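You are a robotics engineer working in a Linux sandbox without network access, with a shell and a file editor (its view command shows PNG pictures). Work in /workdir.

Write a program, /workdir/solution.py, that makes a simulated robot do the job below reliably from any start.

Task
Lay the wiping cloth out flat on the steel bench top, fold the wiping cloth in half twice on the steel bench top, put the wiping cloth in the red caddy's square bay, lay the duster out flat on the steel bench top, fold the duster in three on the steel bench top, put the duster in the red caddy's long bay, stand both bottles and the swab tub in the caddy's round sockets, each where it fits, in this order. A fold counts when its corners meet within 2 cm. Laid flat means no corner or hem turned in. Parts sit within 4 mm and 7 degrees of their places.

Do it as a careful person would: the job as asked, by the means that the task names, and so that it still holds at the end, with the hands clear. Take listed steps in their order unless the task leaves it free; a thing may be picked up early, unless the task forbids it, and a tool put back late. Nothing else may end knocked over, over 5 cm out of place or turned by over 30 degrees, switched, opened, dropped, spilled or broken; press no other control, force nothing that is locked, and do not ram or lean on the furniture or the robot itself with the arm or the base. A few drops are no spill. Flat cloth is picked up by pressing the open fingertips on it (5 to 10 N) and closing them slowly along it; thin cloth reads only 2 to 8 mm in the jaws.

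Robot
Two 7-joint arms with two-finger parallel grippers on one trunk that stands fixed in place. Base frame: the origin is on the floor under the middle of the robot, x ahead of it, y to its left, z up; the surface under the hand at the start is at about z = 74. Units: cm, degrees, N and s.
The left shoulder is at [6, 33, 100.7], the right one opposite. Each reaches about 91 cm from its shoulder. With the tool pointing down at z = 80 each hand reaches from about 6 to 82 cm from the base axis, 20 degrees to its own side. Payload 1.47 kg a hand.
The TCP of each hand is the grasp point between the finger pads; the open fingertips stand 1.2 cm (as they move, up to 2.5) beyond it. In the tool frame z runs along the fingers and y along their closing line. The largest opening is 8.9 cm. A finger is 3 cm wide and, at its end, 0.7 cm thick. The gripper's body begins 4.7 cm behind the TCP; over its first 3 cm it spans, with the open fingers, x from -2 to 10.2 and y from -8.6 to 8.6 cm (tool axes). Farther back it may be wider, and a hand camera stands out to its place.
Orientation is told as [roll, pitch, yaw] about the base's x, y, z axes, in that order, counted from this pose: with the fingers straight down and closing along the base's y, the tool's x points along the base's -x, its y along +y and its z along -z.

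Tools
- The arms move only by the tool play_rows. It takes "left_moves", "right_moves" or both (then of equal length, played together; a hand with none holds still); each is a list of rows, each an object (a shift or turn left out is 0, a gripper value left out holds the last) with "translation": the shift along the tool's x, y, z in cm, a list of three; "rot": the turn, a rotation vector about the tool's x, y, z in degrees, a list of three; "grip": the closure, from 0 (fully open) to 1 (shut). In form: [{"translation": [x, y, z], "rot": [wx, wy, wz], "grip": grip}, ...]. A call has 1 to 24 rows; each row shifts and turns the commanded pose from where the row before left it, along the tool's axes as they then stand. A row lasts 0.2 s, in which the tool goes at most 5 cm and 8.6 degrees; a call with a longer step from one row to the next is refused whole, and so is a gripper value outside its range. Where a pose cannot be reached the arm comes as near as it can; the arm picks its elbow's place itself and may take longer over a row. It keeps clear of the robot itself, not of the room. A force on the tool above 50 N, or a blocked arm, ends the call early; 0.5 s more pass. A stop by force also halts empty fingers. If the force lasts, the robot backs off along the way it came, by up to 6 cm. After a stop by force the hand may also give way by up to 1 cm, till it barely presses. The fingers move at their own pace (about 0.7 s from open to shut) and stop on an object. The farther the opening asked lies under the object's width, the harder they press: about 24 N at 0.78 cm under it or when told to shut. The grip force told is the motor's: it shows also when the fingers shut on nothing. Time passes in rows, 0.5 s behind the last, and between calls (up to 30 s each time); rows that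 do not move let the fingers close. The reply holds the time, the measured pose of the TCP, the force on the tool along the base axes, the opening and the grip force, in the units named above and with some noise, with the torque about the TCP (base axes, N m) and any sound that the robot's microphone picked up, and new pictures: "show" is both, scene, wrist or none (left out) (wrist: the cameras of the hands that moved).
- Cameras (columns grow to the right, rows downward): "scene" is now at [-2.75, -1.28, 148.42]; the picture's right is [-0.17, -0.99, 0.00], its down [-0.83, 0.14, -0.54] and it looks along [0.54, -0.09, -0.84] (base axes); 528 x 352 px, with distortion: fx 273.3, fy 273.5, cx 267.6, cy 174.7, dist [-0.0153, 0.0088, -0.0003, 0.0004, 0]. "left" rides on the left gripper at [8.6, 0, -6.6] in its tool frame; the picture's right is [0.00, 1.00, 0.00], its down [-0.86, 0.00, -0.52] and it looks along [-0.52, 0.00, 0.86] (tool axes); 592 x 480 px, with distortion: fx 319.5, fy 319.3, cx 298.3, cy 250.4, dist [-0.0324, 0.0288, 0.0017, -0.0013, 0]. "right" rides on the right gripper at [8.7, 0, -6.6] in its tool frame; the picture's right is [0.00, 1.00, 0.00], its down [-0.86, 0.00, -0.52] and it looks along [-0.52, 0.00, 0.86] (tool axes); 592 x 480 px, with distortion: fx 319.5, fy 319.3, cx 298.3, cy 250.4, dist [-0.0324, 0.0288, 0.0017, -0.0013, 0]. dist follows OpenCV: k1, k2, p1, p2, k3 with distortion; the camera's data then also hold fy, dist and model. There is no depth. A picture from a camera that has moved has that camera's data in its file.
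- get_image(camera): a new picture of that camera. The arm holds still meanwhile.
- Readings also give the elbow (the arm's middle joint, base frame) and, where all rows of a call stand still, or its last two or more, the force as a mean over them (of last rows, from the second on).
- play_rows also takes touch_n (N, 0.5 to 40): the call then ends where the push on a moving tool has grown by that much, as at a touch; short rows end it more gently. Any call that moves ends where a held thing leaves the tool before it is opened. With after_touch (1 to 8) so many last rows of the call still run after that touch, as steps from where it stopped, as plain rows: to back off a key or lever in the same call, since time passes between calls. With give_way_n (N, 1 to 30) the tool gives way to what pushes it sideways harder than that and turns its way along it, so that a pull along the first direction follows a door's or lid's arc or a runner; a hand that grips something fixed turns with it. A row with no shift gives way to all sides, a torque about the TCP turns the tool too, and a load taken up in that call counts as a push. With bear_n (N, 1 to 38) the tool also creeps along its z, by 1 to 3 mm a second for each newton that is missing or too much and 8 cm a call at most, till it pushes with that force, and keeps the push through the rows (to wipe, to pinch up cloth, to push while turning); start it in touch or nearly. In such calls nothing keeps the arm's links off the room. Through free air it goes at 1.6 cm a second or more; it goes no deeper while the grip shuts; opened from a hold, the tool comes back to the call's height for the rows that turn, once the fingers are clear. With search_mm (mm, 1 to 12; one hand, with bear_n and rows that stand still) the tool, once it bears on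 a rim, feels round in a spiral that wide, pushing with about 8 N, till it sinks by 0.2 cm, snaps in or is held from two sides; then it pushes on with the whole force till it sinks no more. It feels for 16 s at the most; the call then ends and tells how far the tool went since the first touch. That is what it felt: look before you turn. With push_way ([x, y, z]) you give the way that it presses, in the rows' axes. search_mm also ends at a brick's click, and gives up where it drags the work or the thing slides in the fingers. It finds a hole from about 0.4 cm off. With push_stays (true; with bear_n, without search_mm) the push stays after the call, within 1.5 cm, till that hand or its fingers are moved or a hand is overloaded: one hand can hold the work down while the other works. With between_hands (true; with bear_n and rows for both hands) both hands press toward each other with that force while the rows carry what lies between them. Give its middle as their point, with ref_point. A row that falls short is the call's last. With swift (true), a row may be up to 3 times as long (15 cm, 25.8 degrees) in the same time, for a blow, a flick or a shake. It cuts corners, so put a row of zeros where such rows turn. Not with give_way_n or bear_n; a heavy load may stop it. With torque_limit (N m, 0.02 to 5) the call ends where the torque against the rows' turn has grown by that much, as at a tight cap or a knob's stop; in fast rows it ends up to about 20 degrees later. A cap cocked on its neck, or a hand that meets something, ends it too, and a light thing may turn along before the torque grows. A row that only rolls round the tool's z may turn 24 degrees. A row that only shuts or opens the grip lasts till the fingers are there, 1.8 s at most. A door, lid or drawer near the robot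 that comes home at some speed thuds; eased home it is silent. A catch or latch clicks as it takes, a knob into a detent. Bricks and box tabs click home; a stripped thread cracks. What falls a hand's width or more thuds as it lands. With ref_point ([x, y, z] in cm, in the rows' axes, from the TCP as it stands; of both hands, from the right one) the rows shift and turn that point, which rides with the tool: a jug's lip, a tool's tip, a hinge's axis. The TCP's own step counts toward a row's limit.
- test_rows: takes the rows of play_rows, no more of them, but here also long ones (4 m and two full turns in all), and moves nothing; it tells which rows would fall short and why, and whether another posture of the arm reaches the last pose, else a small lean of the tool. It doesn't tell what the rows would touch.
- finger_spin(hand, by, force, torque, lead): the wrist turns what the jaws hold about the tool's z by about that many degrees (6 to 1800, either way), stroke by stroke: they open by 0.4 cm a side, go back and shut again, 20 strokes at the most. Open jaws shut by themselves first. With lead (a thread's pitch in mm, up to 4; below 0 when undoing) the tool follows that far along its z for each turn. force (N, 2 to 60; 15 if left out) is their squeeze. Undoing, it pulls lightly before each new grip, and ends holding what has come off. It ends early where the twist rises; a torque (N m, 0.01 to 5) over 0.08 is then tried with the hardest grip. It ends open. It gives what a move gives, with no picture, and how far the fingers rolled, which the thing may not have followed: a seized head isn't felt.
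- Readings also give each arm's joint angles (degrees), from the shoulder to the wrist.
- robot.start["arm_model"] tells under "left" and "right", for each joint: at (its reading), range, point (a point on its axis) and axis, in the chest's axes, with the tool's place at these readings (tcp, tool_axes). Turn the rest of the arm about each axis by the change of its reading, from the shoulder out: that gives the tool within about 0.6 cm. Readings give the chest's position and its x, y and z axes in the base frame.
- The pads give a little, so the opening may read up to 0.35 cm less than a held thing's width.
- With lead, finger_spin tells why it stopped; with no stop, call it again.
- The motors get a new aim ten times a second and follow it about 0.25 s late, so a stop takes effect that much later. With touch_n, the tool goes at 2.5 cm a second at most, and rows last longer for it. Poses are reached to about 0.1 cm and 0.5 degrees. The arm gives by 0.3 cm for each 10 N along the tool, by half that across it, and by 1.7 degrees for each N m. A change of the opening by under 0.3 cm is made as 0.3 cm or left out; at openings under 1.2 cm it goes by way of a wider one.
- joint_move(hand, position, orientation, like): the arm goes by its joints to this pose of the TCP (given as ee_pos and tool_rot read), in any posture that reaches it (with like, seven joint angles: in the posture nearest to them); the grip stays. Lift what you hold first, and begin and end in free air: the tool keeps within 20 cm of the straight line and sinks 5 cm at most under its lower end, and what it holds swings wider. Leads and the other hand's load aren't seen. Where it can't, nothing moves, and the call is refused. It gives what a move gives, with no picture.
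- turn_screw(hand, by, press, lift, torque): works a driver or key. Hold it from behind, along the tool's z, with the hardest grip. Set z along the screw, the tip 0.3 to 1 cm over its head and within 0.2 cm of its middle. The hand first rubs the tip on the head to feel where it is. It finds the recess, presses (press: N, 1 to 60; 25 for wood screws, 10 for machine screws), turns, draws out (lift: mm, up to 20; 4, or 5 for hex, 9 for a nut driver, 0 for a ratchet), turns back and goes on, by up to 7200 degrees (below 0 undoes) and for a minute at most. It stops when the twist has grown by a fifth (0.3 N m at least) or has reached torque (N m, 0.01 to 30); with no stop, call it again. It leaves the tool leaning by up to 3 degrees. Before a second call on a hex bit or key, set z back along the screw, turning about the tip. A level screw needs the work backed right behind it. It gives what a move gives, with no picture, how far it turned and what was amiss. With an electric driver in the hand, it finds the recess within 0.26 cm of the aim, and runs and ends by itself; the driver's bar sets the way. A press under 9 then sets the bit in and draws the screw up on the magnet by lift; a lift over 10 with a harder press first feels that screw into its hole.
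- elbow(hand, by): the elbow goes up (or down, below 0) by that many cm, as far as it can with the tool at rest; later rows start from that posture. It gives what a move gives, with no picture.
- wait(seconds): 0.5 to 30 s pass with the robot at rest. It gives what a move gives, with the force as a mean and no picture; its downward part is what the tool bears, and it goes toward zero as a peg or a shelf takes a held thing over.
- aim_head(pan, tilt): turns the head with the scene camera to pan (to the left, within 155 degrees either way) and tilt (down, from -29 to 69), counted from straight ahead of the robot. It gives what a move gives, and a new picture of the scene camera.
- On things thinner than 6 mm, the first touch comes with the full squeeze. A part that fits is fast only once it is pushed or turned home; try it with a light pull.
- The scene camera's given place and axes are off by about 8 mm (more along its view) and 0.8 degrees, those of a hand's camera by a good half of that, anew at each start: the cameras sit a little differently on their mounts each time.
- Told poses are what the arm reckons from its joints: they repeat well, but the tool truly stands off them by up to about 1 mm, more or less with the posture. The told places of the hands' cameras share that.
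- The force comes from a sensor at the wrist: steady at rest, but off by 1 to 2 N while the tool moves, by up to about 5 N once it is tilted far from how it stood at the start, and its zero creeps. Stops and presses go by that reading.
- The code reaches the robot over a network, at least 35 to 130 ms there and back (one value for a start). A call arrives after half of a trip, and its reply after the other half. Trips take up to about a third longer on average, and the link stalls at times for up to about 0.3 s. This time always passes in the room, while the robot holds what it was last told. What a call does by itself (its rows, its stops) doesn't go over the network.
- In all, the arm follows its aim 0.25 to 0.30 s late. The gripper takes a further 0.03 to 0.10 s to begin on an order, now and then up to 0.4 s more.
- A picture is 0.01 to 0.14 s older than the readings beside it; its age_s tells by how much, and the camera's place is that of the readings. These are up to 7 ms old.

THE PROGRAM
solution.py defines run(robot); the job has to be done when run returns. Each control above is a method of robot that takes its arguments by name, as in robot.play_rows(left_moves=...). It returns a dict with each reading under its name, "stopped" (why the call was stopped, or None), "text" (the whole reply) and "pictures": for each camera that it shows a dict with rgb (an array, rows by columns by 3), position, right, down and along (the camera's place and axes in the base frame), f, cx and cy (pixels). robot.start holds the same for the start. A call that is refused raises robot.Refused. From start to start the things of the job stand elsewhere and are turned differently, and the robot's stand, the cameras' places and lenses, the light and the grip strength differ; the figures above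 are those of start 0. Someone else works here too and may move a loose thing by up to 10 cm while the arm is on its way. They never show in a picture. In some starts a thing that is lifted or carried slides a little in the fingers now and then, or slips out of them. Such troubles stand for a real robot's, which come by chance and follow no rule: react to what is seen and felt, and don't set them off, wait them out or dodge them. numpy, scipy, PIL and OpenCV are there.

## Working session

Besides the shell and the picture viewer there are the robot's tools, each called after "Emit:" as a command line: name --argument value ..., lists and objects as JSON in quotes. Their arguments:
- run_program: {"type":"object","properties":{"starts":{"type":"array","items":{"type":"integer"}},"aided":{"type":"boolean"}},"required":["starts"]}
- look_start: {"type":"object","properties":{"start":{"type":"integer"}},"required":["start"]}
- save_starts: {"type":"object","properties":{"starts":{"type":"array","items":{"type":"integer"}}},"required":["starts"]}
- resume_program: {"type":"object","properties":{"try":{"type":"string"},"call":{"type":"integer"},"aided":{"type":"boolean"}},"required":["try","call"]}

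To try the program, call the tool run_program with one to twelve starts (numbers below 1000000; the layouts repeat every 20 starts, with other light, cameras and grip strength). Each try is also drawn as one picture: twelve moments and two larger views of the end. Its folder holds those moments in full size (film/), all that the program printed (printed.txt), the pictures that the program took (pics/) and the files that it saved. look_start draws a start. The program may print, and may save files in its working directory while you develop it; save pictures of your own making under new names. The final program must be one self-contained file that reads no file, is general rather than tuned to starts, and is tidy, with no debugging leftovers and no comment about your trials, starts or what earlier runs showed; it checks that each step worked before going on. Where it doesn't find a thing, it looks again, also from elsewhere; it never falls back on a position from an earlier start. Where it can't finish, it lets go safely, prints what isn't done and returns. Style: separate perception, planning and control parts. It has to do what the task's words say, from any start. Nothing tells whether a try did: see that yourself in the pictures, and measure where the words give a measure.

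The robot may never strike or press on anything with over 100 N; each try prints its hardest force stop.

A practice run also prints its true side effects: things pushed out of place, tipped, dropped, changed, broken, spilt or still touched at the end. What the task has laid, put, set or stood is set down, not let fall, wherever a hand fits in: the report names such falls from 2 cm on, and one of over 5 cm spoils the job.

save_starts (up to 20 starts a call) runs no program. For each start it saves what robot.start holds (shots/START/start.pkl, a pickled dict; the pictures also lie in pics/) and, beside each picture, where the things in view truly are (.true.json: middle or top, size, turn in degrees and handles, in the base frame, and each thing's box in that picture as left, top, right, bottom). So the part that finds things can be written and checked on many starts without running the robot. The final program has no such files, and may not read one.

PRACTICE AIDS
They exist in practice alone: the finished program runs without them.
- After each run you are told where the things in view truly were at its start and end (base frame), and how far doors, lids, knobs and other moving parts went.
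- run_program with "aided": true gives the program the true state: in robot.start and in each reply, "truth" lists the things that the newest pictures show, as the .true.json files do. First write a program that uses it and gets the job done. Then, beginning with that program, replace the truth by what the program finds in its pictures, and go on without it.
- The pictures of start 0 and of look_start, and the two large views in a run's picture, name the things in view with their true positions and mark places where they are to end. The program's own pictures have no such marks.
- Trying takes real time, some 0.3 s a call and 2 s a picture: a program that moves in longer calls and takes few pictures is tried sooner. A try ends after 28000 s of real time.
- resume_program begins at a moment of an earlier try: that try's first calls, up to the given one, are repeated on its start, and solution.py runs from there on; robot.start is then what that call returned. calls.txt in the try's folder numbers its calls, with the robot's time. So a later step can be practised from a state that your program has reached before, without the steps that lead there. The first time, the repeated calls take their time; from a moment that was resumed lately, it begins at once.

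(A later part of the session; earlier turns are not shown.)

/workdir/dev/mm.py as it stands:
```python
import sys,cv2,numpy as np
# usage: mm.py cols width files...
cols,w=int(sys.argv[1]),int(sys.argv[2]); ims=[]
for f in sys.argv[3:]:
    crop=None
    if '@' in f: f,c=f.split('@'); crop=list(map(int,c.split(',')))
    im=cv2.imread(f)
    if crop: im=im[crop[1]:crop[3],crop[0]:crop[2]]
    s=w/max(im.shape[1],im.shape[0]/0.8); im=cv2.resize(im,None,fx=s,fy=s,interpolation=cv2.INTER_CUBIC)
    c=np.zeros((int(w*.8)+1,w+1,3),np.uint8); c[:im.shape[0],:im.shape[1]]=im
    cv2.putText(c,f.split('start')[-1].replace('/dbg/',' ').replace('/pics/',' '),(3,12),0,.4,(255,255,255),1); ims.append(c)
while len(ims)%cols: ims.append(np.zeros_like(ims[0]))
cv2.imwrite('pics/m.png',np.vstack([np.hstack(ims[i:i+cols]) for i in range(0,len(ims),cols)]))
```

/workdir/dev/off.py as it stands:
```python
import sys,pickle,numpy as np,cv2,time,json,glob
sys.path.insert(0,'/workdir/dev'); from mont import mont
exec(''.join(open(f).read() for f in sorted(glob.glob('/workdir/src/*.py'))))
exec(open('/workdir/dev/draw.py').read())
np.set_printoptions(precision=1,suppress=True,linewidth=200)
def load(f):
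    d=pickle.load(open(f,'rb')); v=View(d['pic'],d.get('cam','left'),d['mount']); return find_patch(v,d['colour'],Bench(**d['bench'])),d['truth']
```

```bash
cd /workdir; cat src/k_round.py src/g_roundplan.py src/f_plan.py
```

```text
class ContainerWork:
    """Moves the bottles and the tub with the right hand."""

    def __init__(self, arms, place):
        self.arms, self.place = arms, place

    def obstacles(self, but):
        return np.vstack([np.zeros((0, 3))] + [other.surface(at(xy, TABLE + 0.2))
                                               for other, xy in self.place.containers.items() if other != but])

    def find(self, container):
        """Where a container stands. It is looked for if that isn't known, and stood up if it lies."""
        for _ in range(6):
            if container in self.place.containers:
                return self.place.containers[container]
            sighting = self.place.search(container)
            if sighting.way is None:
                self.place.containers[container] = sighting.foot
            else:
                self.stand_up(container, sighting)
        raise Trouble(f"the {container.name} can't be stood up")

    def clear_the_way(self):
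        """Stand aside the containers that are in the way of the cloths, the nearest first."""
        place = self.place
        for _ in range(10):
            in_way = [container for container in CONTAINERS if in_cloths_way(self.find(container), place.centre, place.caddy)]
            if not in_way:
                return
            container = min(in_way, key=lambda container: apart(self.find(container), place.centre))
            others = [xy for other, xy in place.containers.items() if other != container]
            with contextlib.suppress(Setback):
                self.transfer(container, lambda start: parking_spots(start, others, place.bench, place.caddy, place.centre))
        raise Trouble(f"the {container.name} can't be moved out of the way")

    def seat(self, container):
        """Stand a container in its socket."""
        place = self.place
        for _ in range(7):
            if place.caddy.gap(self.find(container))[0] < 0 and self.is_seated(container):
                return
            socket = place.socket(container)
            with contextlib.suppress(Setback):
                self.transfer(container, lambda start: [(socket, place.caddy.turn + np.array([90, 270]))])
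        raise Trouble(f"the {container.name} doesn't stand in its socket")

    def is_seated(self, container):
        arms, place = self.arms, self.place
        for attempt in range(3):
            socket = at(place.caddy.place(container.socket), CADDY_FLOOR)
            yaw = arms.pose("right").yaw if attempt == 0 else 135 + 30 * attempt
            arms.travel({"right": Pose(at(socket, TRAVEL_HEIGHT + 1 + 2 * attempt), yaw, gap=WIDEST)})
            seen = find_standing(arms.look("right"), container, place.bench, socket)
            if seen is not None and apart(seen.foot, socket[:2]) < 0.75:
                return True
            if attempt == 0:
                place.look_at_caddy()
        place.containers.pop(container, None)
        return False

    def transfer(self, container, goals_from):
        arms = self.arms
        plan = self.take(container, goals_from)
        stopped = arms.follow([{"right": plan.path[0]}], step=1.2) or arms.follow([{"right": pose} for pose in plan.path])
        arrived = not stopped and not self.place.caddy_has_moved() and self.set_down(container, plan.end)
        held = self.holds(container)
        if held and not arrived:
            self.put_back(container, plan)
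        self.release(container)
        if not (held and arrived):
            raise Setback(f"the {container.name} " + ("had to be put back" if held else "slipped"))
        self.place.containers[container] = plan.goal[:2]

    def take(self, container, goals_from):
        """Grip a container after a last look from just above it. Returns the plan for moving it."""
        arms, place = self.arms, self.place
        for _ in range(6):
            start = self.find(container)
            plan = plan_transfer(container, start, goals_from(start), self.obstacles(container), place.caddy)
            clear = container.height - container.grip_height + 5.0
            arms.travel({"left": place.rest("left"), "right": plan.grip.moved(up=clear)})
            seen = find_standing(arms.look("right"), container, place.bench, at(start, TABLE))
            if seen is None:
                del place.containers[container]
                continue
            place.containers[container] = seen.foot
            if apart(seen.foot, start) > 1.0:
                continue
            plan.grip = plan.grip.moved(seen.foot - start)
            arms.move({"right": plan.grip.moved(up=clear - 1.5)})
            if not arms.follow([{"right": plan.grip}], step=0.5, touch_n=6.0) and self.grip(container):
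                return plan
            self.release(container)
        raise Trouble(f"the {container.name} can't be gripped")

    def grip(self, container):
        self.arms.open(["right"], 2 * container.radius - 1.2)
        return self.holds(container)

    def holds(self, container):
        return abs(self.arms.opening("right") - 2 * container.radius) < 0.6

    def set_down(self, container, end):
        """Lower a held container until it stands. Where it meets a socket's rim, try a little to each side."""
        arms, end = self.arms, end.but(gap=None)
        for shift in [(0, 0)] + [0.35 * toward(angle) for angle in range(0, 360, 60)]:
            here = arms.pose("right")
            if not self.holds(container) or arms.follow([{"right": here.moved(up=0.6)}] * any(shift)
                                                        + [{"right": end.moved(shift).raised_to(here.tip[2] + 0.6 * any(shift))}]):
                return False
            if arms.feel_down("right", end.tip[2] - 1.2) < end.tip[2] + 2.45:
                return True
        return False

    def put_back(self, container, plan):
        here = self.arms.pose("right")
        reached = int(np.argmin([apart(pose.xy, here.xy) for pose in plan.path]))
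        way_back = [here.raised_to(max(here.tip[2], plan.path[reached].tip[2]))] + plan.path[reached::-1]
        self.arms.follow([{"right": pose} for pose in way_back], step=2.0)
        self.set_down(container, plan.grip)

    def release(self, container):
        self.arms.open(["right"], 2 * container.radius + 1.8)
        self.arms.rise(["right"], max(TRAVEL_HEIGHT - self.arms.pose("right").tip[2], 1.0))
        self.place.containers.pop(container, None)

    def stand_up(self, container, lying):
        """Take a lying container to a free spot and turn it upright, or at least the right way round for that."""
        arms, place = self.arms, self.place
        obstacles = np.vstack([self.obstacles(container), place.caddy.surface()])
        grip, end = plan_righting(container, lying, place.free_spots(), obstacles)
        arms.travel({"left": place.rest("left"), "right": grip.moved(up=7)})
        if arms.feel_down("right", grip.tip[2] - 1.5, 4.0) < grip.tip[2] + 0.8:
            arms.rise(["right"], 0.25)
            if self.grip(container):
                above = [pose.raised_to(TABLE + 19) for pose in (arms.pose("right"), end)]
                arms.follow([{"right": pose} for pose in above + [end.moved(up=3.5)]], step=2.5, turn=5.0)
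                if self.holds(container):
                    arms.feel_down("right", end.tip[2] - 2.0)
        self.release(container)


CLOTH_ZONE = 33.0
OVER_BENCH, OVER_CADDY, OVER_ALL = 3.0, 6.4, 17.0
SLANT = 50.0


def hand_room(pose, points):
    """The gap between a hand, taken as a stack of boxes, and the nearest of some points."""
    half = pose.gap / 2
    boxes = np.array([[0, 0, 0.5, 1.5, half + 1.2, 2.0], [0, 0, -3.1, 2.0, half + 3.2, 1.6],
                      [4.1, 0, -6.2, 6.1, 8.6, 1.5], [3.3, 0, -16.5, 8.8, 8.6, 8.8]])
    over = np.abs(((points - pose.tcp) @ pose.axes)[:, None] - boxes[:, :3]) - boxes[:, 3:]
    return float(np.linalg.norm(np.maximum(over, 0), axis=2).min(initial=99.0))


def holding(container, foot, yaw, lean, spare=0.0):
    """The hand round an upright container, leaning away from its camera, with the fingers `spare` wider than it."""
    pose = Pose(np.zeros(3), yaw, -lean * toward(yaw), 2 * container.radius + spare)
    return pose.but(tip=foot + [0, 0, container.grip_height] + FINGERTIP * pose.axes[:, 2])


@dataclass
class Transfer:
    """The grip on a container, the way to above its goal, and the hand at the goal."""
    grip: Pose
    path: list
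    end: Pose
    goal: np.ndarray


def carrying_path(container, start, goal, yaws, lean, obstacles, caddy):
    """Poses that carry a container round the obstacles, or else over them. None where there is no way.

    The foot stays high enough to clear what it passes even if it sinks a little in the fingers."""
    def foot_over(xy, least):
        return at(xy, TABLE + max(least, np.interp(caddy.gap(xy)[0] - container.radius, [2, 6], [OVER_CADDY, 0])))

    def leg(a, b, first_yaw, last_yaw, least):
        count = math.ceil(max(apart(a, b) / 1.8, abs(last_yaw - first_yaw) / 7.0, 1))
        poses = []
        for share in np.linspace(0, 1, count + 1)[1:]:
            foot = foot_over(a + share * (b - a), least)
            pose = holding(container, foot, first_yaw + share * (last_yaw - first_yaw), lean)
            higher = obstacles[obstacles[:, 2] > foot[2] - 3.5, :2]
            beside = np.hypot(*(higher - foot[:2]).T).min(initial=99.0) - container.radius
            if min(beside, hand_room(pose, obstacles)) < 1.2 or not in_reach("right", pose):
                return None
            poses.append(pose.but(gap=None))
        return poses

    stops = [goal + radius * toward(angle) for radius in (0.1, 9, 14, 20) for angle in range(0, 360, 30)]
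    stops.sort(key=lambda stop: apart(start, stop) + apart(stop, goal))
    for least in (OVER_BENCH, OVER_CADDY, OVER_ALL):
        for stop in stops:
            last = leg(stop, goal, yaws[1], yaws[1], least)
            first = last and leg(start, stop, *yaws, least)
            if first:
                return [holding(container, foot_over(start, least), yaws[0], lean).but(gap=None)] + first + last
    return None


def plan_transfer(container, start, goals, obstacles, caddy):
    """How the right hand takes a container to the first of some goals (a foot with yaws) that it can."""
    def usable(foot, yaws, lean, spare):
        poses = [holding(container, foot, yaw, lean, spare) for yaw in yaws]
        rooms = [min(hand_room(pose, obstacles), 2.0) - 0.002 * wrist_strain("right", pose)
                 if in_reach("right", pose.moved(up=9)) else 0.0 for pose in poses]
        return poses[int(np.argmax(rooms))] if max(rooms) > 0.5 else None

    for lean in range(0, 42, 6):
        turns = np.arange(-90, 91, 15) if lean == 0 else np.arange(-30, 31, 10)
        grip = usable(at(start, TABLE), middle_yaw("right", start) + turns, lean, 3.0)
        for goal, yaws in goals if grip else ():
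            end = usable(goal, yaws, lean, 1.8)
            path = end and carrying_path(container, start, goal[:2], (grip.yaw, end.yaw), lean, obstacles, caddy)
            if path:
                return Transfer(grip, path, end, goal)
    raise Trouble(f"there is no way to move the {container.name}")


def in_cloths_way(place, centre, caddy):
    """Whether a container there stands where the cloths are worked, or where the duster hangs before its bay."""
    return apart(place, centre) < CLOTH_ZONE or bool(np.all(caddy.beyond(LONG_BAY, place)[0] < (7.4, 3.0)) and caddy.gap(place)[0] > 0)


def parking_spots(start, others, bench, caddy, centre):
    """Free places on the bench top clear of the cloths' zone, nearest first, each with the yaws to try there."""
    spots = Grid(np.array([caddy.middle[0], bench.right]), np.array([bench.far, bench.left]), 2.0).points(TABLE)
    free = [spot for spot in spots.reshape(-1, 3)
            if apart(spot[:2], centre) > CLOTH_ZONE + 3 and bench.margin(spot) > 7 and caddy.gap(spot[:2])[0] > 8
            and apart(spot[:2], SHOULDERS["right"][:2]) < 80 and all(apart(spot[:2], other) > 9.5 for other in others)]
    free.sort(key=lambda spot: apart(spot[:2], start) + 3 * max(apart(spot[:2], SHOULDERS["right"][:2]) - 66, 0))
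    return [(spot, middle_yaw("right", spot) + np.array([0, -30, 30, -60, 60])) for spot in free[:40:3]]


def plan_righting(container, lying, spots, obstacles):
    """The right hand's grip on a lying container, and its pose at a free spot with the container upright.

    Where the hand can't come from the top end, the container is only laid the right way round for that."""
    along = 0.85 * container.grip_height

    def about(tcp, yaw, lean):
        pose = Pose(np.zeros(3), yaw, lean * toward(yaw), 2 * container.radius + 2.4)
        return pose.but(tip=tcp + FINGERTIP * pose.axes[:, 2])

    def usable(pose):
        return (in_reach("right", pose) and in_reach("right", pose.moved(up=12)) and wrist_strain("right", pose) < 150
                and hand_room(pose, obstacles) > 0.4)

    tcp = at(lying.foot + along * lying.way, TABLE + 3.0)
    yaw = wrap(heading(lying.way), middle_yaw("right", tcp))
    options = [(about(tcp, yaw, -SLANT), about(at(spot, TABLE + along), middle_yaw("right", spot) + turn, 90 - SLANT))
               for spot in spots for turn in (90, -90, 115, -115, 140, -140)]
    for half, turns in ((0, (0, 25, -25)), (180, (140, -140))):
        grip = within_reach("right", about(tcp + [0, 0, 12], wrap(yaw + half, middle_yaw("right", tcp)), 0)).moved(up=-12)
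        options += [(grip, carried({"right": grip}, at(spot, grip.tip[2]), middle_yaw("right", spot) + turn - grip.yaw)["right"])
                    for spot in spots for turn in turns]
    for grip, end in options:
        if usable(grip) and usable(end.but(gap=grip.gap)):
            return grip, end.but(gap=None)
    raise Trouble(f"there is no way to stand the {container.name} up")


# ================================================================ planning

SHOULDERS = {"left": np.array([6.0, 33.0, 100.7]), "right": np.array([6.0, -33.0, 100.7])}
UPPER_ARM, FOREARM, WRIST_BEHIND, WRIST_ASIDE = 29.8, 35.1, 24.7, 7.6
NEAREST = 22.5
FINGERTIP = 2.45
WIDEST = 8.9
TRAVEL_HEIGHT = TABLE + 16.0


@dataclass
class Pose:
    """A hand: the point between its shut fingertips, its turn about the vertical, the way its fingers
    swing out of the vertical (a level vector in degrees), and its opening (None keeps it)."""
    tip: np.ndarray
    yaw: float
    lean: np.ndarray = field(default_factory=lambda: np.zeros(2))
    gap: float = None

    @property
    def axes(self):
        tilt = Rotation.from_rotvec([self.lean[1], -self.lean[0], 0], degrees=True)
        return (tilt * Rotation.from_euler("z", self.yaw, degrees=True)).as_matrix() @ np.diag([-1.0, 1.0, -1.0])

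    @property
    def tcp(self):
        return self.tip - FINGERTIP * self.axes[:, 2]

    @property
    def xy(self):
        return self.tip[:2]

    def but(self, **changes):
        return replace(self, **changes)

    def moved(self, shift=(0.0, 0.0), up=0.0):
        return self.but(tip=self.tip + at(shift, up))

    def raised_to(self, z):
        return self.but(tip=at(self.tip, z))

    def blend(self, other, share):
        return Pose(self.tip + share * (other.tip - self.tip), self.yaw + share * (other.yaw - self.yaw),
                    self.lean + share * (other.lean - self.lean), other.gap)


def fingers_short(gap):
    """How far the fingertips draw back as the hand opens."""
    return FINGERTIP - float(np.interp(gap, [0, 2.2, 4.0, 6.2, 8.9], [2.44, 2.53, 2.44, 2.08, 1.25]))


def wrist_of(hand, pose):
    along = pose.axes[:, 2]
    behind = pose.tcp - WRIST_BEHIND * along
    back = SHOULDERS[hand] - behind
    return behind + WRIST_ASIDE * unit(back - (back @ along) * along)


def too_near(hand, pose):
    return apart((pose.tcp - WRIST_BEHIND * pose.axes[:, 2])[:2], SHOULDERS[hand][:2]) < NEAREST


def in_reach(hand, pose):
    return apart(wrist_of(hand, pose), SHOULDERS[hand]) < UPPER_ARM + FOREARM - 1.5 and not too_near(hand, pose)


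def within_reach(hand, pose):
    """The pose, leaning from or toward the shoulder as much as it takes to reach it."""
    way = unit(pose.xy - SHOULDERS[hand][:2]) * (-1 if too_near(hand, pose) else 1)
    for lean in range(0, 50, 2):
        leaning = pose.but(lean=pose.lean + lean * way)
        if in_reach(hand, leaning):
            break
    return leaning


def middle_yaw(hand, place):
    """The yaw in the middle of the wrist's range."""
    return 180 + heading(np.asarray(place)[:2] - SHOULDERS[hand][:2])


def wrist_strain(hand, pose):
    return abs(pose.yaw - middle_yaw(hand, pose.tip))


def upright_posture(hand, pose):
    """Rough joint angles for a pose, with the elbow above the line from the shoulder to the hand."""
    side = 1 if hand == "left" else -1
    to_wrist = wrist_of(hand, pose) - SHOULDERS[hand]
    span = min(apart(to_wrist, 0), UPPER_ARM + FOREARM)
    rise = math.degrees(math.asin(to_wrist[2] / apart(to_wrist, 0)))
    at_shoulder = math.degrees(math.acos((UPPER_ARM ** 2 + span ** 2 - FOREARM ** 2) / (2 * UPPER_ARM * span)))
    at_elbow = math.degrees(math.acos((UPPER_ARM ** 2 + FOREARM ** 2 - span ** 2) / (2 * UPPER_ARM * FOREARM)))
    pitch, bend = 80 - rise - at_shoulder, 198 - at_elbow
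    lean = pose.lean @ unit(to_wrist[:2])
    return [-side * heading(to_wrist), pitch, 0.0, bend, 0.0, 180 - pitch - bend - lean,
            side * (pose.yaw - middle_yaw(hand, pose.tip))]


def closing_yaw(hand, place, direction):
    """The easiest yaw at which the fingers close along a direction."""
    return wrap(heading(direction) - 90, middle_yaw(hand, place), 180)


def bulk(hand, pose):
    """Spheres (x, y, z, radius) that hold a hand, its camera and its forearm."""
    half = (WIDEST if pose.gap is None else pose.gap) / 2
    own = np.array([[0, half, 1, 1.6], [0, -half, 1, 1.6], [0, half, -2, 1.8], [0, -half, -2, 1.8],
                    [0, half + 1.6, -6, 2.4], [0, -half - 1.6, -6, 2.4], [8.6, 0, -7.8, 3.2], [6, 0, -11, 3.0],
                    [0, 0, -12, 5.4], [0, 0, -16, 5.4], [0, 0, -20, 5.4], [0, 0, -25, 5.4]], float)
    own[:, :3] = pose.tcp + own[:, :3] @ pose.axes.T
    wrist = wrist_of(hand, pose)
    span = min(apart(wrist, SHOULDERS[hand]), UPPER_ARM + FOREARM)
    back = unit(SHOULDERS[hand] - wrist)
    along = (FOREARM ** 2 + span ** 2 - UPPER_ARM ** 2) / (2 * span)
    elbow = wrist + along * back + math.sqrt(max(FOREARM ** 2 - along ** 2, 0)) * unit([0, 0, 1] - back[2] * back)
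    return np.vstack([own, [[*(wrist + share * (elbow - wrist)), 6.0] for share in (0, 0.2, 0.4, 0.6, 0.8)]])


def room_between(first, second):
    """The smallest gap between two sets of spheres."""
    return float((np.linalg.norm(first[:, None, :3] - second[:, :3], axis=2) - first[:, 3:] - second[:, 3]).min())


def hands_room(poses):
    return room_between(*(bulk(hand, poses[hand]) for hand in HANDS))


def view_pose(hand, place, yaw, height):
    """A pose from which the hand's camera, `height` above the bench, has a place in the middle of its free view."""
    pose = Pose(at(place, TABLE + height - 9.0), yaw, gap=WIDEST)
    return within_reach(hand, pose.moved(-toward(yaw) * (0.33 * height - 8.6)))


def aside(hand, pose):
    """A place on the hand's own side where it can turn freely."""
    return Pose(np.array([38.0, 38.0 if hand == "left" else -20.0, max(pose.tip[2], TRAVEL_HEIGHT + 5)]), pose.yaw)


def side_by_side(middle, line, span, yaws):
    """Both hands on a line that runs from the right one to the left one; close hands lean apart."""
    lean = float(np.interp(span, [10, 20], [14, 0]))
    return {hand: Pose(middle + at(way * line * span / 2, 0), yaws[hand], -way * lean * line)
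            for hand, way in zip(HANDS, (1, -1))}
```

```bash
cd /workdir; nproc; python3 dev/flow.py 046 104,106,119 b | cut -c1-260 | head -150
```

```text
2

== 104  >43:0.33
  SPR -> 64: 0.3 0.6 2.1 0.4 u2.2
  3p2p -> 76: 0.2 0.5 3.1 0.3 u1.9
  2p1p -> 84: 0.3 0.1 2.6 0.3 u1.6
  3p2p -> 96: 0.2 0.1 3.1 0.2 u1.7
  FLIP {! stopped in row 20 (left hand): the held thing left the too} put_down {RAISE Setback the wiping cloth had to be put down: stopped i} -> 116: 0.2 2.8^1.8 0.9^1.4 0.3^0.8 u2.1
  0p1p -> 128: 0.1 0.7^0.8 0.9^1.5 0.2^0.8 u0.5
   -> 131r: 0.1 0.8^0.8 0.6^1.5 0.2^0.8 u0.6
  FLAT t=256 <0.25,0.25>>149:0.51
  JUDGE 0.51 pairs [0.9 1.1 29.5 29.3 29.9 28.9] <0.25>>164:0.48 <1.04>>179:0.48 <0.36>>203:0.26
  JUDGE 2.05 pairs [1. 4.3 3.6 0.6 1.2 4.1] {RAISE Setback the corners of the wiping cloth don't meet}>205:0.26 shake_loose put_down>223:0.27 SPR>242:0.25 push>252:0.24 SPR>273:0.64
  SPR -> 293: 0.2^0.6 1.6 6.6^0.8 6.4^0.8 u6.6
  SPR -> 312: 0.2^0.4 1.3^0.7 6.7^1.6 5.8^0.8 u7.0
  SPR -> 331: 0.9^1.0 1.7^0.8 0.4 1.0^1.1 u1.6
  0p1p -> 341: 0.3^0.5 0.6^0.6 0.4 1.0^1.0 u0.9
  3p2p -> 353: 0.3^0.5 0.5^0.6 0.1 0.3^0.8 u0.7
   -> 356r: 0.4^0.5 0.3^0.6 0.2 0.4^0.8 u0.7
  FLAT t=783 <0.28,0.25>>375:0.48
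  JUDGE 0.77 pairs [1.2 1.4 28.6 29.4 29.7 28.4] <0.28>>401:0.27
  JUDGE 5.60 pairs [1.8 7.7 2.7 3.7 5.3 4. ] {RAISE Setback the corners of the wiping cloth don't meet}>403:0.26 SPR>426:0.39 SPR>449:0.68
  SPR -> 471: 9.0^1.1 2.0 0.8^1.1 3.4^1.0 u8.0 END t=1114
== 106  >52:0.33
  SPR -> 72: 0.2 0.3 1.5 1.0 u2.1
  3p2p -> 84: 0.2 0.2 0.6 0.0 u0.7
  2p1p -> 92: 0.3 0.4 0.2 0.1 u0.7
   -> 95r: 0.2 0.4 0.2 0.3 u0.6
  FLAT t=173 <0.24,0.24>>114:0.51
  JUDGE 0.27 pairs [0.7 0.9 29.2 29.5 30.1 28.7] <0.37>>138:0.26
  JUDGE 1.87 pairs [1.8 1. 1.3 0.5 1.9 1. ] {RAISE Setback the corners of the wiping cloth don't meet}>140:0.26 shake_loose put_down>157:0.23 SPR {! stopped in row 20 (right hand): the held thing left the to} put_down {RAISE Setback the wiping cloth had to be 
  SPR -> 223: 2.9^0.6 2.9^1.8 1.8^1.3 1.9^1.5 u4.5
  1h0p -> 237: 0.2 0.5 0.9^1.4 1.5^1.5 u1.8
  3p2p -> 249: 0.1 0.3 0.3^0.9 0.6^1.4 u0.8
  3p0p -> 261: 0.5 0.2 0.2^0.9 0.7^1.4 u0.7
   -> 264r: 0.3 0.3 0.5^0.9 1.0^1.4 u0.7
  FLAT t=550 <0.24,0.24>>283:0.50
  JUDGE 0.53 pairs [29.4 28.5 1.1 0.5 29.3 28.6] <0.37>>307:0.26
  JUDGE 2.11 pairs [1.5 2.8 1.1 2. 2.6 2.2] {RAISE Setback the corners of the wiping cloth don't meet}>309:0.26 SPR>332:0.27 push>342:0.32 SPR>359:0.63 SPR {! stopped in row 3 (right hand): the force on the tool passe} {joints [19.1, 32.0, 11.1, 107.3, -8.7, 4
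  SPR -> 414: 0.1^2.1 2.8^1.8 1.2 3.4 u4.7
  1p0h -> 425: 0.9^1.6 1.0^1.2 0.9 3.4 u2.6
  0h3p -> 438: 0.3^1.7 0.4^1.2 0.5 4.0 u3.0
  FLIP -> 458: 0.6 0.5 1.0^0.5 3.6^1.1 u2.0
  2p3p -> 468: 0.5 0.4 0.5^0.5 1.6^1.9 u0.8
  1p0p -> 480: 0.4 0.5 0.3^0.5 1.6^1.9 u0.9 END t=1081
== 119  >69:0.34 SPR>83:0.40
  SPR -> 104: 0.2 0.6 3.2 1.2 u1.9
  3p2p -> 116: 0.2 0.3 1.2 0.7 u1.0
  0p1p -> 126: 0.2 0.2 1.1 0.7 u0.8
  3p2p -> 138: 0.3 0.2 0.8 0.4 u0.8
   -> 141r: 0.2 0.3 1.0 0.2 u0.7
  FLAT t=272 <0.25,0.25>>159:0.51
  JUDGE 0.79 pairs [0.8 1. 29.4 29.8 30.3 28.9] <0.37>>183:0.28
  JUDGE 2.71 pairs [3.2 1.6 2.7 1.2 4. 1.1] {RAISE Setback the corners of the wiping cloth don't meet}>185:0.28 SPR {! stopped in row 3 (right hand): the held thing left the too} {! stopped stopped in row 13 (right hand): the force on the t}>199:0.27 SPR>221:0
  SPR -> 286: 6.1^0.5 2.4^1.2 1.6^2.1 5.0^0.8 u6.2
  SPR -> 305: 0.1 2.7^1.5 1.2^1.6 4.5 u2.8
  3p2p -> 317: 0.1 2.6^1.5 0.6^1.3 4.6 u2.4
  0p1p -> 327: 0.7 1.8^1.0 0.5^1.2 5.0 u2.6
  FLIP -> 347: 0.3 1.4 1.1 4.5^2.0 u2.5
  2p3p -> 359: 0.2 1.7 0.9 2.3^1.9 u1.9
  2p1p -> 371: 0.2 1.0 0.3 2.1^1.9 u1.8
  3p0p -> 381: 0.3 1.0 0.3 0.7^1.5 u1.2
  2p1C -> 394: 0.3 2.6^0.4 0.2 0.5^1.3 u2.5
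  FLIP -> 415: 1.7^3.3 4.3 2.8 3.5^1.1 u5.2
  2h1h {! stopped in row 3 (left hand): the held thing left the tool} -> 427: 1.8^3.3 4.4 2.4 3.0^1.3 u5.0
  2h1h {! stopped in row 3 (left hand): the held thing left the tool} -> 439: 1.7^3.3 4.7 2.1 3.1^1.3 u5.2
  2h1h {! stopped in row 3 (left hand): the held thing left the tool} -> 451: 1.6^3.3 4.7 1.9 3.1^1.4 u5.4 FLIP>472:0.84
  SPR -> 493: 0.9^0.4 2.4 0.5 1.6^1.8 u1.7
  1p0p -> 503: 0.2 2.5 0.4^0.3 1.7^1.8 u1.5
  2p3p -> 515: 0.1 2.5 0.0 0.9^1.4 u1.5 END t=1186
```

```bash
cd /workdir; python3 dev/bluestat.py 046 | cut -c1-220 | head -90; python3 dev/flapstat.py 046 | cut -c1-220 | head -60
```

```text
tart103 115 half  top-bottom (left+): far 0.6 near 0.2   along far -1.1 near -0.6
tart103 139       quart ahead [-0.8  0.7  0.8 -0.6] left [ 0.5 -0.5 -1.9  0.8] z [0.3 0.5 0.2 0.1] max 3.0
tart103 154       bay   ahead [-0.8  0.7  0.9 -0.6] left [ 0.5 -0.4 -1.6  0.8] z [0.3 0.5 0.1 0.1] max 2.8
tart103 176       bay   ahead [-2.   0.1  0.1 -0.1] left [ 0.2 -0.2 -0.3  0.5] z [1.  1.3 0.6 0.5] max 2.1
tart104 149 half  top-bottom (left+): far 0.7 near 0.6   along far 0.6 near 0.4
tart104 203       quart ahead [-0.3  0.3  0.4 -3.6] left [ 0.1 -0.1  0.5 -1. ] z [1.2 0.5 0.3 0.1] max 4.3
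tart104 375 half  top-bottom (left+): far -0.8 near 0.2   along far -1.0 near -0.2
tart104 401       quart ahead [-3.2  4.3  0.7 -0.7] left [ 0.3 -1.2 -0.4  0.4] z [1.1 0.5 0.8 0.1] max 7.7
tart105 209 half  top-bottom (left+): far 1.3 near 0.5   along far 0.7 near 1.0
tart105 232       quart ahead [ 0.  -0.   0.2 -2.1] left [ 0.2 -0.2 -0.8  0.9] z [1.8 0.1 0.1 0.1] max 2.8
tart105 247       bay   ahead [-0.4  0.4  0.7 -1.7] left [ 0.3 -0.3 -0.6  1.1] z [2.  0.1 0.1 0.1] max 2.9
tart105 269       bay   ahead [-4.7  1.5  1.5 -1.5] left [ 2.4 -0.7  0.2 -0.2] z [2.  0.7 0.5 0.5] max 6.9
tart106 114 half  top-bottom (left+): far 0.2 near 0.1   along far -0.9 near -0.6
tart106 138       quart ahead [-0.4  0.5  0.3 -0.9] left [-0.  -0.1 -0.2  1.1] z [0.7 0.6 0.1 0.1] max 1.8
tart106 283 half  top-bottom (left+): far -0.2 near 0.3   along far -0.8 near 0.1
tart106 307       quart ahead [-0.5  0.4  0.3 -1.3] left [-0.6 -0.2 -0.   1.1] z [2.1 1.6 0.1 0.1] max 2.2
tart107 121 half  top-bottom (left+): far -1.0 near 0.4   along far -0.4 near 0.1
tart107 145       quart ahead [-0.5  0.2 -0.  -1.8] left [-1.4  0.2 -0.3  1.1] z [0.5 0.7 0.1 0.1] max 2.8
tart107 160       bay   ahead [-0.8  0.4  0.3 -1.5] left [-1.2  0.1 -0.3  1. ] z [0.6 0.6 0.1 0.1] max 2.3
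tart107 181       bay   ahead [-0.5  1.   0.3 -0.3] left [-0.4 -0.4  0.3  1.3] z [1.3 1.8 0.6 0.5] max 2.1
tart119 159 half  top-bottom (left+): far 0.5 near 0.5   along far -0.9 near -0.5
tart119 183       quart ahead [-0.5  1.1  0.3 -2.3] left [-0.2 -0.3 -0.2  1.6] z [0.9 1.  0.1 0.1] max 3.9
tart120 103 half  top-bottom (left+): far 0.5 near 0.4   along far -1.1 near -0.7
tart120 126       quart ahead [-0.   0.4  0.  -0.3] left [ 0.   0.2 -0.  -0.3] z [1.4 0.8 0.6 0.5] max 0.9
tart120 148       bay   ahead [-0.7  0.3  0.5 -0.3] left [-1.4 -1.7  1.4  1.8] z [1.3 0.8 1.1 0.5] max 3.6
tart120 295 half  top-bottom (left+): far 0.2 near 0.7   along far -1.2 near -0.2
tart120 319       quart ahead [ 0.1  1.1 -0.1 -0.2] left [ 0.2  0.7 -0.2 -0.3] z [1.6 0.4 0.2 0.1] max 1.7
tart120 335       bay   ahead [-1.2  0.3  0.1 -0.1] left [ 0.6  1.  -0.2 -0.2] z [1.7 0.4 0.2 0.1] max 1.6
tart120 350       bay   ahead [-1.6  0.3  0.1 -0.1] left [ 0.6  0.9 -0.1 -0.2] z [1.6 0.4 0.2 0.1] max 1.9
tart120 371       bay   ahead [-2.5  1.9  0.   0.1] left [ 1.8 -0.9 -2.2  1.1] z [1.6 3.7 0.5 0.5] max 5.1
tart121 93 half  top-bottom (left+): far 0.1 near 0.6   along far -0.8 near -0.7
tart121 116       quart ahead [-0.3  0.3  0.1 -1.2] left [-0.1  0.1 -1.1  0.8] z [0.5 0.1 0.1 0.1] max 2.3
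tart121 138       bay   ahead [-0.3  0.5  0.3 -0.3] left [-0.1  0.   0.   0.7] z [1.3 1.1 0.7 0.5] max 1.1
tart128 94 half  top-bottom (left+): far 0.5 near 0.8   along far -0.7 near -0.7
tart128 117       quart ahead [-0.   0.5 -0.9 -0.1] left [ 0.3  0.4  0.  -0.7] z [1.6 1.3 1.3 0.1] max 1.5
tart128 139       bay   ahead [-0.7  1.9  0.7 -1.4] left [ 1.1 -1.2 -1.3  1.8] z [0.7 0.9 0.6 0.5] max 4.5
tart130 115 half  top-bottom (left+): far -1.2 near 0.1   along far -1.1 near -0.3
tart130 138       quart ahead [-0.1  0.2  0.4 -0.7] left [-0.2  0.3 -0.5  0.5] z [1.1 0.9 0.1 0.1] max 1.5
tart130 159       bay   ahead [-1.2  0.5  0.5 -0.5] left [ 0.3 -0.1 -0.3  0.1] z [1.8 1.3 0.5 0.5] max 1.8
tart133 151 half  top-bottom (left+): far 1.5 near 1.1   along far 4.3 near 1.8
tart133 231 half  top-bottom (left+): far 0.2 near 0.2   along far -0.2 near 0.3
tart133 257       quart ahead [-0.2  0.7 -0.2 -2. ] left [-0.2  0.  -0.6  1.5] z [2.8 0.5 0.8 0.3] max 3.1
tart133 381 half  top-bottom (left+): far 0.3 near 0.6   along far 0.7 near 0.9
tart133 403       quart ahead [-1.8  3.2  1.8 -3.9] left [ 4.1 -4.9 -4.1  5.7] z [0.4 0.7 1.  0.1] max 12.8
tart103 399 1st (0.8,) [0.21, 0.24]    hd  -13 z0 [1.9 0.1] flap L [ 0.1 -0.2] R [ 0.8 -0.8] | base L [-0.9 -0.5] R [-0.7 -0.4] z [0.3 1.4]
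tart103 421 2nd (0.8,) [0.21, 0.21]    hd  -11 z0 [0.7 1.2] flap L [-2.4 -1. ] R [-1.3 -0.8] | base L [-0.8  0.4] R [-0.4 -0.1] z [0.3 0.9]
tart105 371 1st (0.8,) [0.2, 0.24]     hd  -15 z0 [0.1 0.1] flap L [ 2.4 -0.3] R [1.4 0.4] | base L [-0.3 -0.4] R [-0.9 -0.5] z [0.7 1.3]
tart105 394 2nd (0.8,) [0.24, 0.2]     hd  -16 z0 [0.1 0.7] flap L [-0.9  0.4] R [ 0.3 -0.5] | base L [ 0.5 -0.5] R [1.1 0.1] z [2.5 0.2]
tart107 427 1st (0.8,) [0.2, 0.23]     hd  -11 z0 [0.2 1.7] flap L [ 3.  -1.3] R [ 0.3 -0.5] | base L [-0.4 -0.3] R [-0.4 -0.2] z [1.2 0.3]
tart107 449 2nd (0.8,) [0.27, 0.2]     hd  -12 z0 [0.8 1.1] flap L [-1.6 -1. ] R [ 0.  -0.4] | base L [ 1.6 -0.6] R [0.2 0.2] z [1. 1.]
tart121 356 1st (0.8,) [0.21, 0.16]    hd  -12 z0 [1.2 1.9] flap L [0.8 0.9] R [1.4 0.5] | base L [-0.4  0.1] R [-0.4  0.4] z [0.2 0.3]
tart121 377 2nd (0.8,) [0.23, 0.23]    hd  -13 z0 [0.2 0.5] flap L [-0.2  0.9] R [-2.   0.7] | base L [ 0.2 -0.4] R [-0.3 -0.1] z [1.4 1.3]
tart128 313 1st (0.8,) [0.2, 0.23]     hd  -10 z0 [1.5 0.1] flap L [ 2.7 -0.4] R [1.1 0.1] | base L [-0.1 -0.1] R [-0.8 -0.1] z [0.4 1.6]
tart128 335 2nd (0.8,) [0.2, 0.26]     hd  -10 z0 [1.  0.8] flap L [-1.8 -1.2] R [ 0.4 -1.6] | base L [ 0.1 -0.2] R [1.  0.1] z [0.4 0.5]
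tart130 272 1st (0.8,) [0.24, 0.28]    hd  -12 z0 [0.7 1. ] flap L [ 1.4 -0.8] R [ 1.4 -0.6] | base L [-0.7 -0.2] R [-0.9  0. ] z [1.4 0.9]
```

```bash
cd /workdir; ls runs/046_start122/pics | head -50; tail -20 runs/046_start122/printed.txt | cut -c1-250; cat src/c_caddy.py
```

```text
000_left.json
000_left.png
000_right.json
000_right.png
000_scene.json
000_scene.png
002_scene.json
002_scene.png
003_scene.json
003_scene.png
004_scene.json
004_scene.png
005_scene.json
005_scene.png
006_scene.json
006_scene.png
007_scene.json
007_scene.png
008_scene.json
008_scene.png
009_scene.json
009_scene.png
010_scene.json
010_scene.png
013_scene.json
013_scene.png
014_scene.json
014_scene.png
015_scene.json
015_scene.png
016_scene.json
016_scene.png
017_scene.json
017_scene.png
018_scene.json
018_scene.png
019_scene.json
019_scene.png
020_scene.json
020_scene.png
021_scene.json
021_scene.png
024_scene.json
024_scene.png
025_scene.json
025_scene.png
026_scene.json
026_scene.png
027_scene.json
027_scene.png
Stopped: the caddy and the bench are not in view. Not done: find the bench and the caddy; stand the bottles and the tub out of the way; slide the duster out of the way; flatten, fold and stow the wiping cloth; flatten, fold and stow the duster; stand

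CADDY_ROUNDING = 1.2
BENCH_SIZE = (70.0, 128.0)


@dataclass
class Caddy:
    middle: np.ndarray
    turn: float
    half: np.ndarray

    @property
    def axes(self):
        return np.array([toward(self.turn), toward(self.turn + 90)])

    def gap(self, places):
        """Signed distance from the outer wall."""
        over = np.abs((np.atleast_2d(places) - self.middle) @ self.axes.T) - (self.half - CADDY_ROUNDING)
        return np.hypot(*np.maximum(over, 0).T) + np.minimum(over.max(1), 0) - CADDY_ROUNDING

    def place(self, own):
        """A place that is given in the caddy's own axes."""
        return self.middle + np.asarray(own) @ self.axes

    def corners(self):
        return self.place(np.array([[1, 1], [1, -1], [-1, -1], [-1, 1]]) * self.half)

    def surface(self):
        points = Grid(-self.half, self.half + 0.1, 1.5).points(RIM).reshape(-1, 3)
        return np.column_stack([self.place(points[:, :2]), points[:, 2]])

    def beyond(self, bay, places):
        """How far places lie outside of a bay, along and across the caddy; below 0 inside."""
        return np.abs((np.atleast_2d(places) - self.middle) @ self.axes.T - bay.middle) - bay.half

    def off_outline(self, view, rays):
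        """How far rays of a view pass outside of the caddy's silhouette."""
        return np.minimum(self.gap(view.hit(rays, CADDY_FOOT)), self.gap(view.hit(rays, RIM)))


@dataclass(frozen=True)
class Bay:
    """A bay's middle and half size in the caddy's axes."""
    name: str
    middle: tuple
    half: tuple


SQUARE_BAY = Bay("square bay", (-6.1, 6.5), (9.3, 9.3))
LONG_BAY = Bay("long bay", (0.0, -9.6), (15.4, 6.2))


def caddy_rays(view):
    border = view.outline(view.coloured("red"))
    return view.rays(border) if len(border) > 100 else None


def rough_caddy(view):
    """The caddy from one picture, or None."""
    rays = caddy_rays(view)
    if rays is None:
        return None
    middle, size, turn = cv2.minAreaRect(view.hit(rays, RIM).astype(np.float32))
    if not (20 < min(size) and max(size) < 45):
        return None
    half = np.array(size if abs(wrap(turn, period=180)) < 45 else size[::-1]) / 2
    return Caddy(np.array(middle), wrap(turn, period=90), half)


def fit_mounts(misfit, start, views, cameras):
    """Least squares over a thing's own values and the mounts of the named cameras."""
    count = len(start)

    def mounts_in(values):
        return dict(zip(cameras, values[count:].reshape(-1, 6)))

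    def whole_misfit(values):
        for camera, mount in mounts_in(values).items():
            for view in views:
                if view.camera == camera:
                    view.remount(mount)
        return np.concatenate([misfit(values[:count]), 0.12 * values[count:]])

    values = np.concatenate([start, np.zeros(6 * len(cameras))])
    for scale in (1.0, 0.1):
        values = least_squares(whole_misfit, values, loss="cauchy", f_scale=scale, max_nfev=40).x
    return values[:count], mounts_in(values), float(np.median(np.abs(whole_misfit(values))))


def fit_caddy(views, guess, cameras=()):
    """Fit the caddy to its outlines. With cameras named, their mounts and its size are fitted too."""
    seen = [(view, rays[::4]) for view, rays in zip(views, map(caddy_rays, views)) if rays is not None]
    if not seen:
        raise Trouble("the caddy is not in view")

    def caddy_of(values):
        return Caddy(values[:2], float(values[2]), values[3:] if cameras else guess.half)

    def misfit(values):
        return np.concatenate([caddy_of(values).off_outline(view, rays) for view, rays in seen])

    start = np.concatenate([guess.middle, [guess.turn], guess.half if cameras else []])
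    values, mounts, scatter = fit_mounts(misfit, start, views, cameras)
    if scatter > 0.25:
        raise Trouble("the caddy's outline doesn't fit")
    return caddy_of(values), mounts


def fit_mount(view, caddy):
    """The mount with which a view shows the caddy where it is known to be."""
    rays = caddy_rays(view)
    return fit_mounts(lambda _: caddy.off_outline(view, rays), [], [view], [view.camera])[1]


def caddy_has_moved(view, caddy):
    """Whether the caddy shows where it shouldn't be. Things that hide part of it don't matter."""
    rays = caddy_rays(view)
    return rays is not None and np.mean(caddy.off_outline(view, rays) > 0.9) > 0.08


@dataclass
class Bench:
    near: float
    far: float
    right: float
    left: float

    def margin(self, places):
        """How far inside of the nearest edge the worst of these places lies."""
        x, y = np.atleast_2d(places)[:, :2].T
        return float(np.min([x - self.near, self.far - x, y - self.right, self.left - y]))


def find_bench(view, caddy):
    """The bench from the first long straight edges before the caddy and to its left."""
    low, high = caddy.corners().min(0), caddy.corners().max(0)
    grid = Grid(low - [45, 5], high + [45, 125], 0.4)
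    picture, inside = view.from_above([view.shade, view.clear & (view.purity < 0.3)], grid, TABLE)
    picture = cv2.GaussianBlur(picture, (0, 0), 1.0)
    inside = cv2.erode((inside > 0.99).astype(np.float32), disc(6))

    def first_edge(axis, lines, span):
        step = np.linalg.norm(np.roll(picture, 2, axis) - np.roll(picture, -2, axis), axis=2) * inside
        places = np.stack(np.meshgrid(lines, span, indexing="ij"), -1)
        strength = np.percentile(grid.read(step, places if axis == 0 else places[..., ::-1]), 35, axis=1)
        for k in range(len(lines) - 4):
            if strength[k] > max(0.05, 3 * np.median(strength[:k + 20])) and strength[k] >= strength[k:k + 4].max():
                return float(lines[k])
        raise Trouble("the bench's edges are not in view")

    near = first_edge(0, np.arange(low[0] + 12, low[0] - 40, -0.4), np.linspace(high[1] + 2, high[1] + 50, 80))
    left = first_edge(1, np.arange(high[1] + 10, high[1] + 120, 0.4), np.linspace(near + 4, near + 60, 80))
    return Bench(near, near + BENCH_SIZE[0], left - BENCH_SIZE[1], left)
```

```bash
cd /workdir; python3 dev/mm.py 2 1100 runs/046_start122/pics/002_scene.png runs/046_start122/pics/004_scene.png runs/046_start122/pics/008_scene.png runs/046_start122/pics/010_scene.png; cat dev/off.py; cat src/b_view.py; head -c 1500 runs/046_start122/calls.txt
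```

```text
import sys,pickle,numpy as np,cv2,time,json,glob
sys.path.insert(0,'/workdir/dev'); from mont import mont
exec(''.join(open(f).read() for f in sorted(glob.glob('/workdir/src/*.py'))))
exec(open('/workdir/dev/draw.py').read())
np.set_printoptions(precision=1,suppress=True,linewidth=200)
def load(f):
    d=pickle.load(open(f,'rb')); v=View(d['pic'],d.get('cam','left'),d['mount']); return find_patch(v,d['colour'],Bench(**d['bench'])),d['truth']

# ================================================================ perception

# Lowest and highest hue, and least purity.
COLOURS = {"red": (-15, 14, 0.32), "orange": (16, 30, 0.32), "yellow": (31, 62, 0.32), "green": (75, 165, 0.2),
           "blue": (200, 245, 0.32)}


class View:
    """A picture with its camera. `mount` corrects the told place and axes of the camera."""

    def __init__(self, picture, camera, mount=np.zeros(6)):
        self.camera = camera
        self.lens = np.array([[picture["f"], 0, picture["cx"]],
                              [0, picture.get("fy", picture["f"]), picture["cy"]], [0, 0, 1.0]])
        self.distortion = np.array(picture.get("dist", np.zeros(5)), float)
        self.told_place = np.array(picture["position"], float)
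        self.told_axes = np.column_stack([picture["right"], picture["down"], picture["along"]])
        self.remount(mount)

        rgb = cv2.GaussianBlur(np.asarray(picture["rgb"], np.float32), (0, 0), 0.7)
        greys = rgb[::4, ::4].reshape(-1, 3)
        greys = greys[(np.ptp(greys, axis=1) < 0.25 * greys.max(1)) & (greys.max(1) > 45) & (greys.max(1) < 240)]
        self.level = 120.0
        if len(greys) > 200:
            rgb /= np.median(greys / greys.mean(1, keepdims=True), axis=0).astype(np.float32)
            self.level = float(np.median(greys))
        self.rgb = rgb
        self.shade = np.log(rgb + 20)
        self.bright = rgb.max(2)
        self.chroma = self.bright - rgb.min(2)
        self.purity = self.chroma / (self.bright + 15)
        self.hue = wrap(cv2.cvtColor(rgb / 255, cv2.COLOR_RGB2HSV)[..., 0], about=150)
        self.clear = self._uncovered()

    def remount(self, mount):
        self.place = self.told_place + self.told_axes @ mount[:3]
        self.axes = self.told_axes @ Rotation.from_rotvec(mount[3:], degrees=True).as_matrix()

    def _uncovered(self):
        """The part of the picture that is neither its border nor covered by the hand's fingers."""
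        clear = np.zeros(self.bright.shape, bool)
        clear[3:-3, 3:-3] = True
        if self.camera in HANDS:
            dark = (self.bright < 0.55 * self.level) & (self.purity < 0.3)
            dark[:int(self.lens[1, 2])] = False
            dark = cv2.morphologyEx(dark.astype(np.uint8), cv2.MORPH_OPEN, disc(3))
            clear &= cv2.dilate(cv2.morphologyEx(dark, cv2.MORPH_CLOSE, disc(8)), disc(4)) == 0
        return clear

    def coloured(self, colour):
        """A mask of one colour whose border lies where the colour has faded by half."""
        low, high, purity = COLOURS[colour]
        in_hue = (self.hue > low) & (self.hue < high)
        core = cv2.morphologyEx((in_hue & (self.purity > purity)).astype(np.uint8), cv2.MORPH_OPEN, disc(1))
        strongest = cv2.dilate(self.chroma * core, disc(2))
        fringe = in_hue & (strongest > 0) & (self.chroma > 0.5 * strongest)
        return (fringe | (cv2.erode(core, disc(1)) > 0)).astype(np.uint8)

    def rays(self, pixels):
        flat = cv2.undistortPoints(np.asarray(pixels, float).reshape(-1, 1, 2), self.lens, self.distortion)
        return np.column_stack([flat[:, 0], np.ones(len(flat))])

    def hit(self, rays, z):
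        """Where rays, given in the camera's axes, meet the level plane at height z."""
        way = rays @ self.axes.T
        return self.place[:2] + way[:, :2] * ((z - self.place[2]) / np.minimum(way[:, 2], -1e-3))[:, None]

    def pixels(self, points):
        local = (np.asarray(points, float) - self.place) @ self.axes
        x, y = (np.clip(local[..., i] / np.maximum(local[..., 2], 1e-3), -2, 2) for i in (0, 1))
        k1, k2, p1, p2, k3 = self.distortion
        r2 = x * x + y * y
        gain = 1 + r2 * (k1 + r2 * (k2 + r2 * k3))
        u = x * gain + 2 * p1 * x * y + p2 * (r2 + 2 * x * x)
        v = y * gain + p1 * (r2 + 2 * y * y) + 2 * p2 * x * y
        return np.stack([u * self.lens[0, 0] + self.lens[0, 2], v * self.lens[1, 1] + self.lens[1, 2]], -1)

    def from_above(self, images, grid, z):
        """Images of this view as they lie on a level grid at height z; 0 outside of the picture."""
        uv = self.pixels(grid.points(z)).astype(np.float32)
        return [cv2.remap(image.astype(np.float32), uv[..., 0], uv[..., 1], cv2.INTER_LINEAR) for image in images]

    def read(self, image, points):
        """An image of this view at points in the room; 0 where they don't show."""
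        uv = np.round(self.pixels(points)).astype(int)
        u, v = np.clip(uv[..., 0], 0, image.shape[1] - 1), np.clip(uv[..., 1], 0, image.shape[0] - 1)
        return image[v, u] * self.clear[v, u]

    def outline(self, mask):
        """Pixels on the true border of the largest patch of a mask, without those where it is cut off."""
        contours = cv2.findContours(mask, cv2.RETR_EXTERNAL, cv2.CHAIN_APPROX_NONE)[0]
        if not contours:
            return np.zeros((0, 2))
        border = max(contours, key=cv2.contourArea)[:, 0]
        along = (np.roll(border, -3, 0) - np.roll(border, 3, 0)).astype(float)
        outward = np.column_stack([-along[:, 1], along[:, 0]]) / np.maximum(np.hypot(*along.T), 1e-6)[:, None]
        return (border + 0.45 * outward)[self.clear[border[:, 1], border[:, 0]]]


def disc(radius):
    return cv2.getStructuringElement(cv2.MORPH_ELLIPSE, (2 * radius + 1, 2 * radius + 1))


@dataclass
class Grid:
    """Square cells on the level: rows run along x, columns along y."""
    low: np.ndarray
    high: np.ndarray
    cell: float

    def points(self, z):
        x, y = np.meshgrid(*(np.arange(self.low[i], self.high[i], self.cell) for i in (0, 1)), indexing="ij")
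        return np.stack([x, y, np.full_like(x, z)], -1)

    def places(self, pixels):
        return self.low + np.asarray(pixels, float)[..., ::-1] * self.cell

    def read(self, image, places):
        index = (np.asarray(places, float) - self.low) / self.cell
        return map_coordinates(image, np.moveaxis(index, -1, 0), order=1)

1 1.4 s play_rows
2 1.5 s get_image
3 2.8 s aim_head
4 2.9 s get_image
5 4.2 s aim_head
6 4.3 s get_image
7 5.7 s aim_head
8 5.8 s get_image
9 7.1 s aim_head
10 7.2 s get_image
11 8.1 s play_rows
12 8.9 s play_rows
13 9.0 s get_image
14 10.2 s aim_head
15 10.3 s get_image
16 11.6 s aim_head
17 11.6 s get_image
18 13.1 s aim_head
19 13.2 s get_image
20 14.4 s aim_head
21 14.6 s get_image
22 15.4 s play_rows
23 16.2 s play_rows
24 16.3 s get_image
25 17.5 s aim_head
26 17.6 s get_image
27 18.9 s aim_head
28 19.0 s get_image
29 20.4 s aim_head
30 20.5 s get_image
31 21.8 s aim_head
32 21.9 s get_image
33 22.8 s play_rows
```

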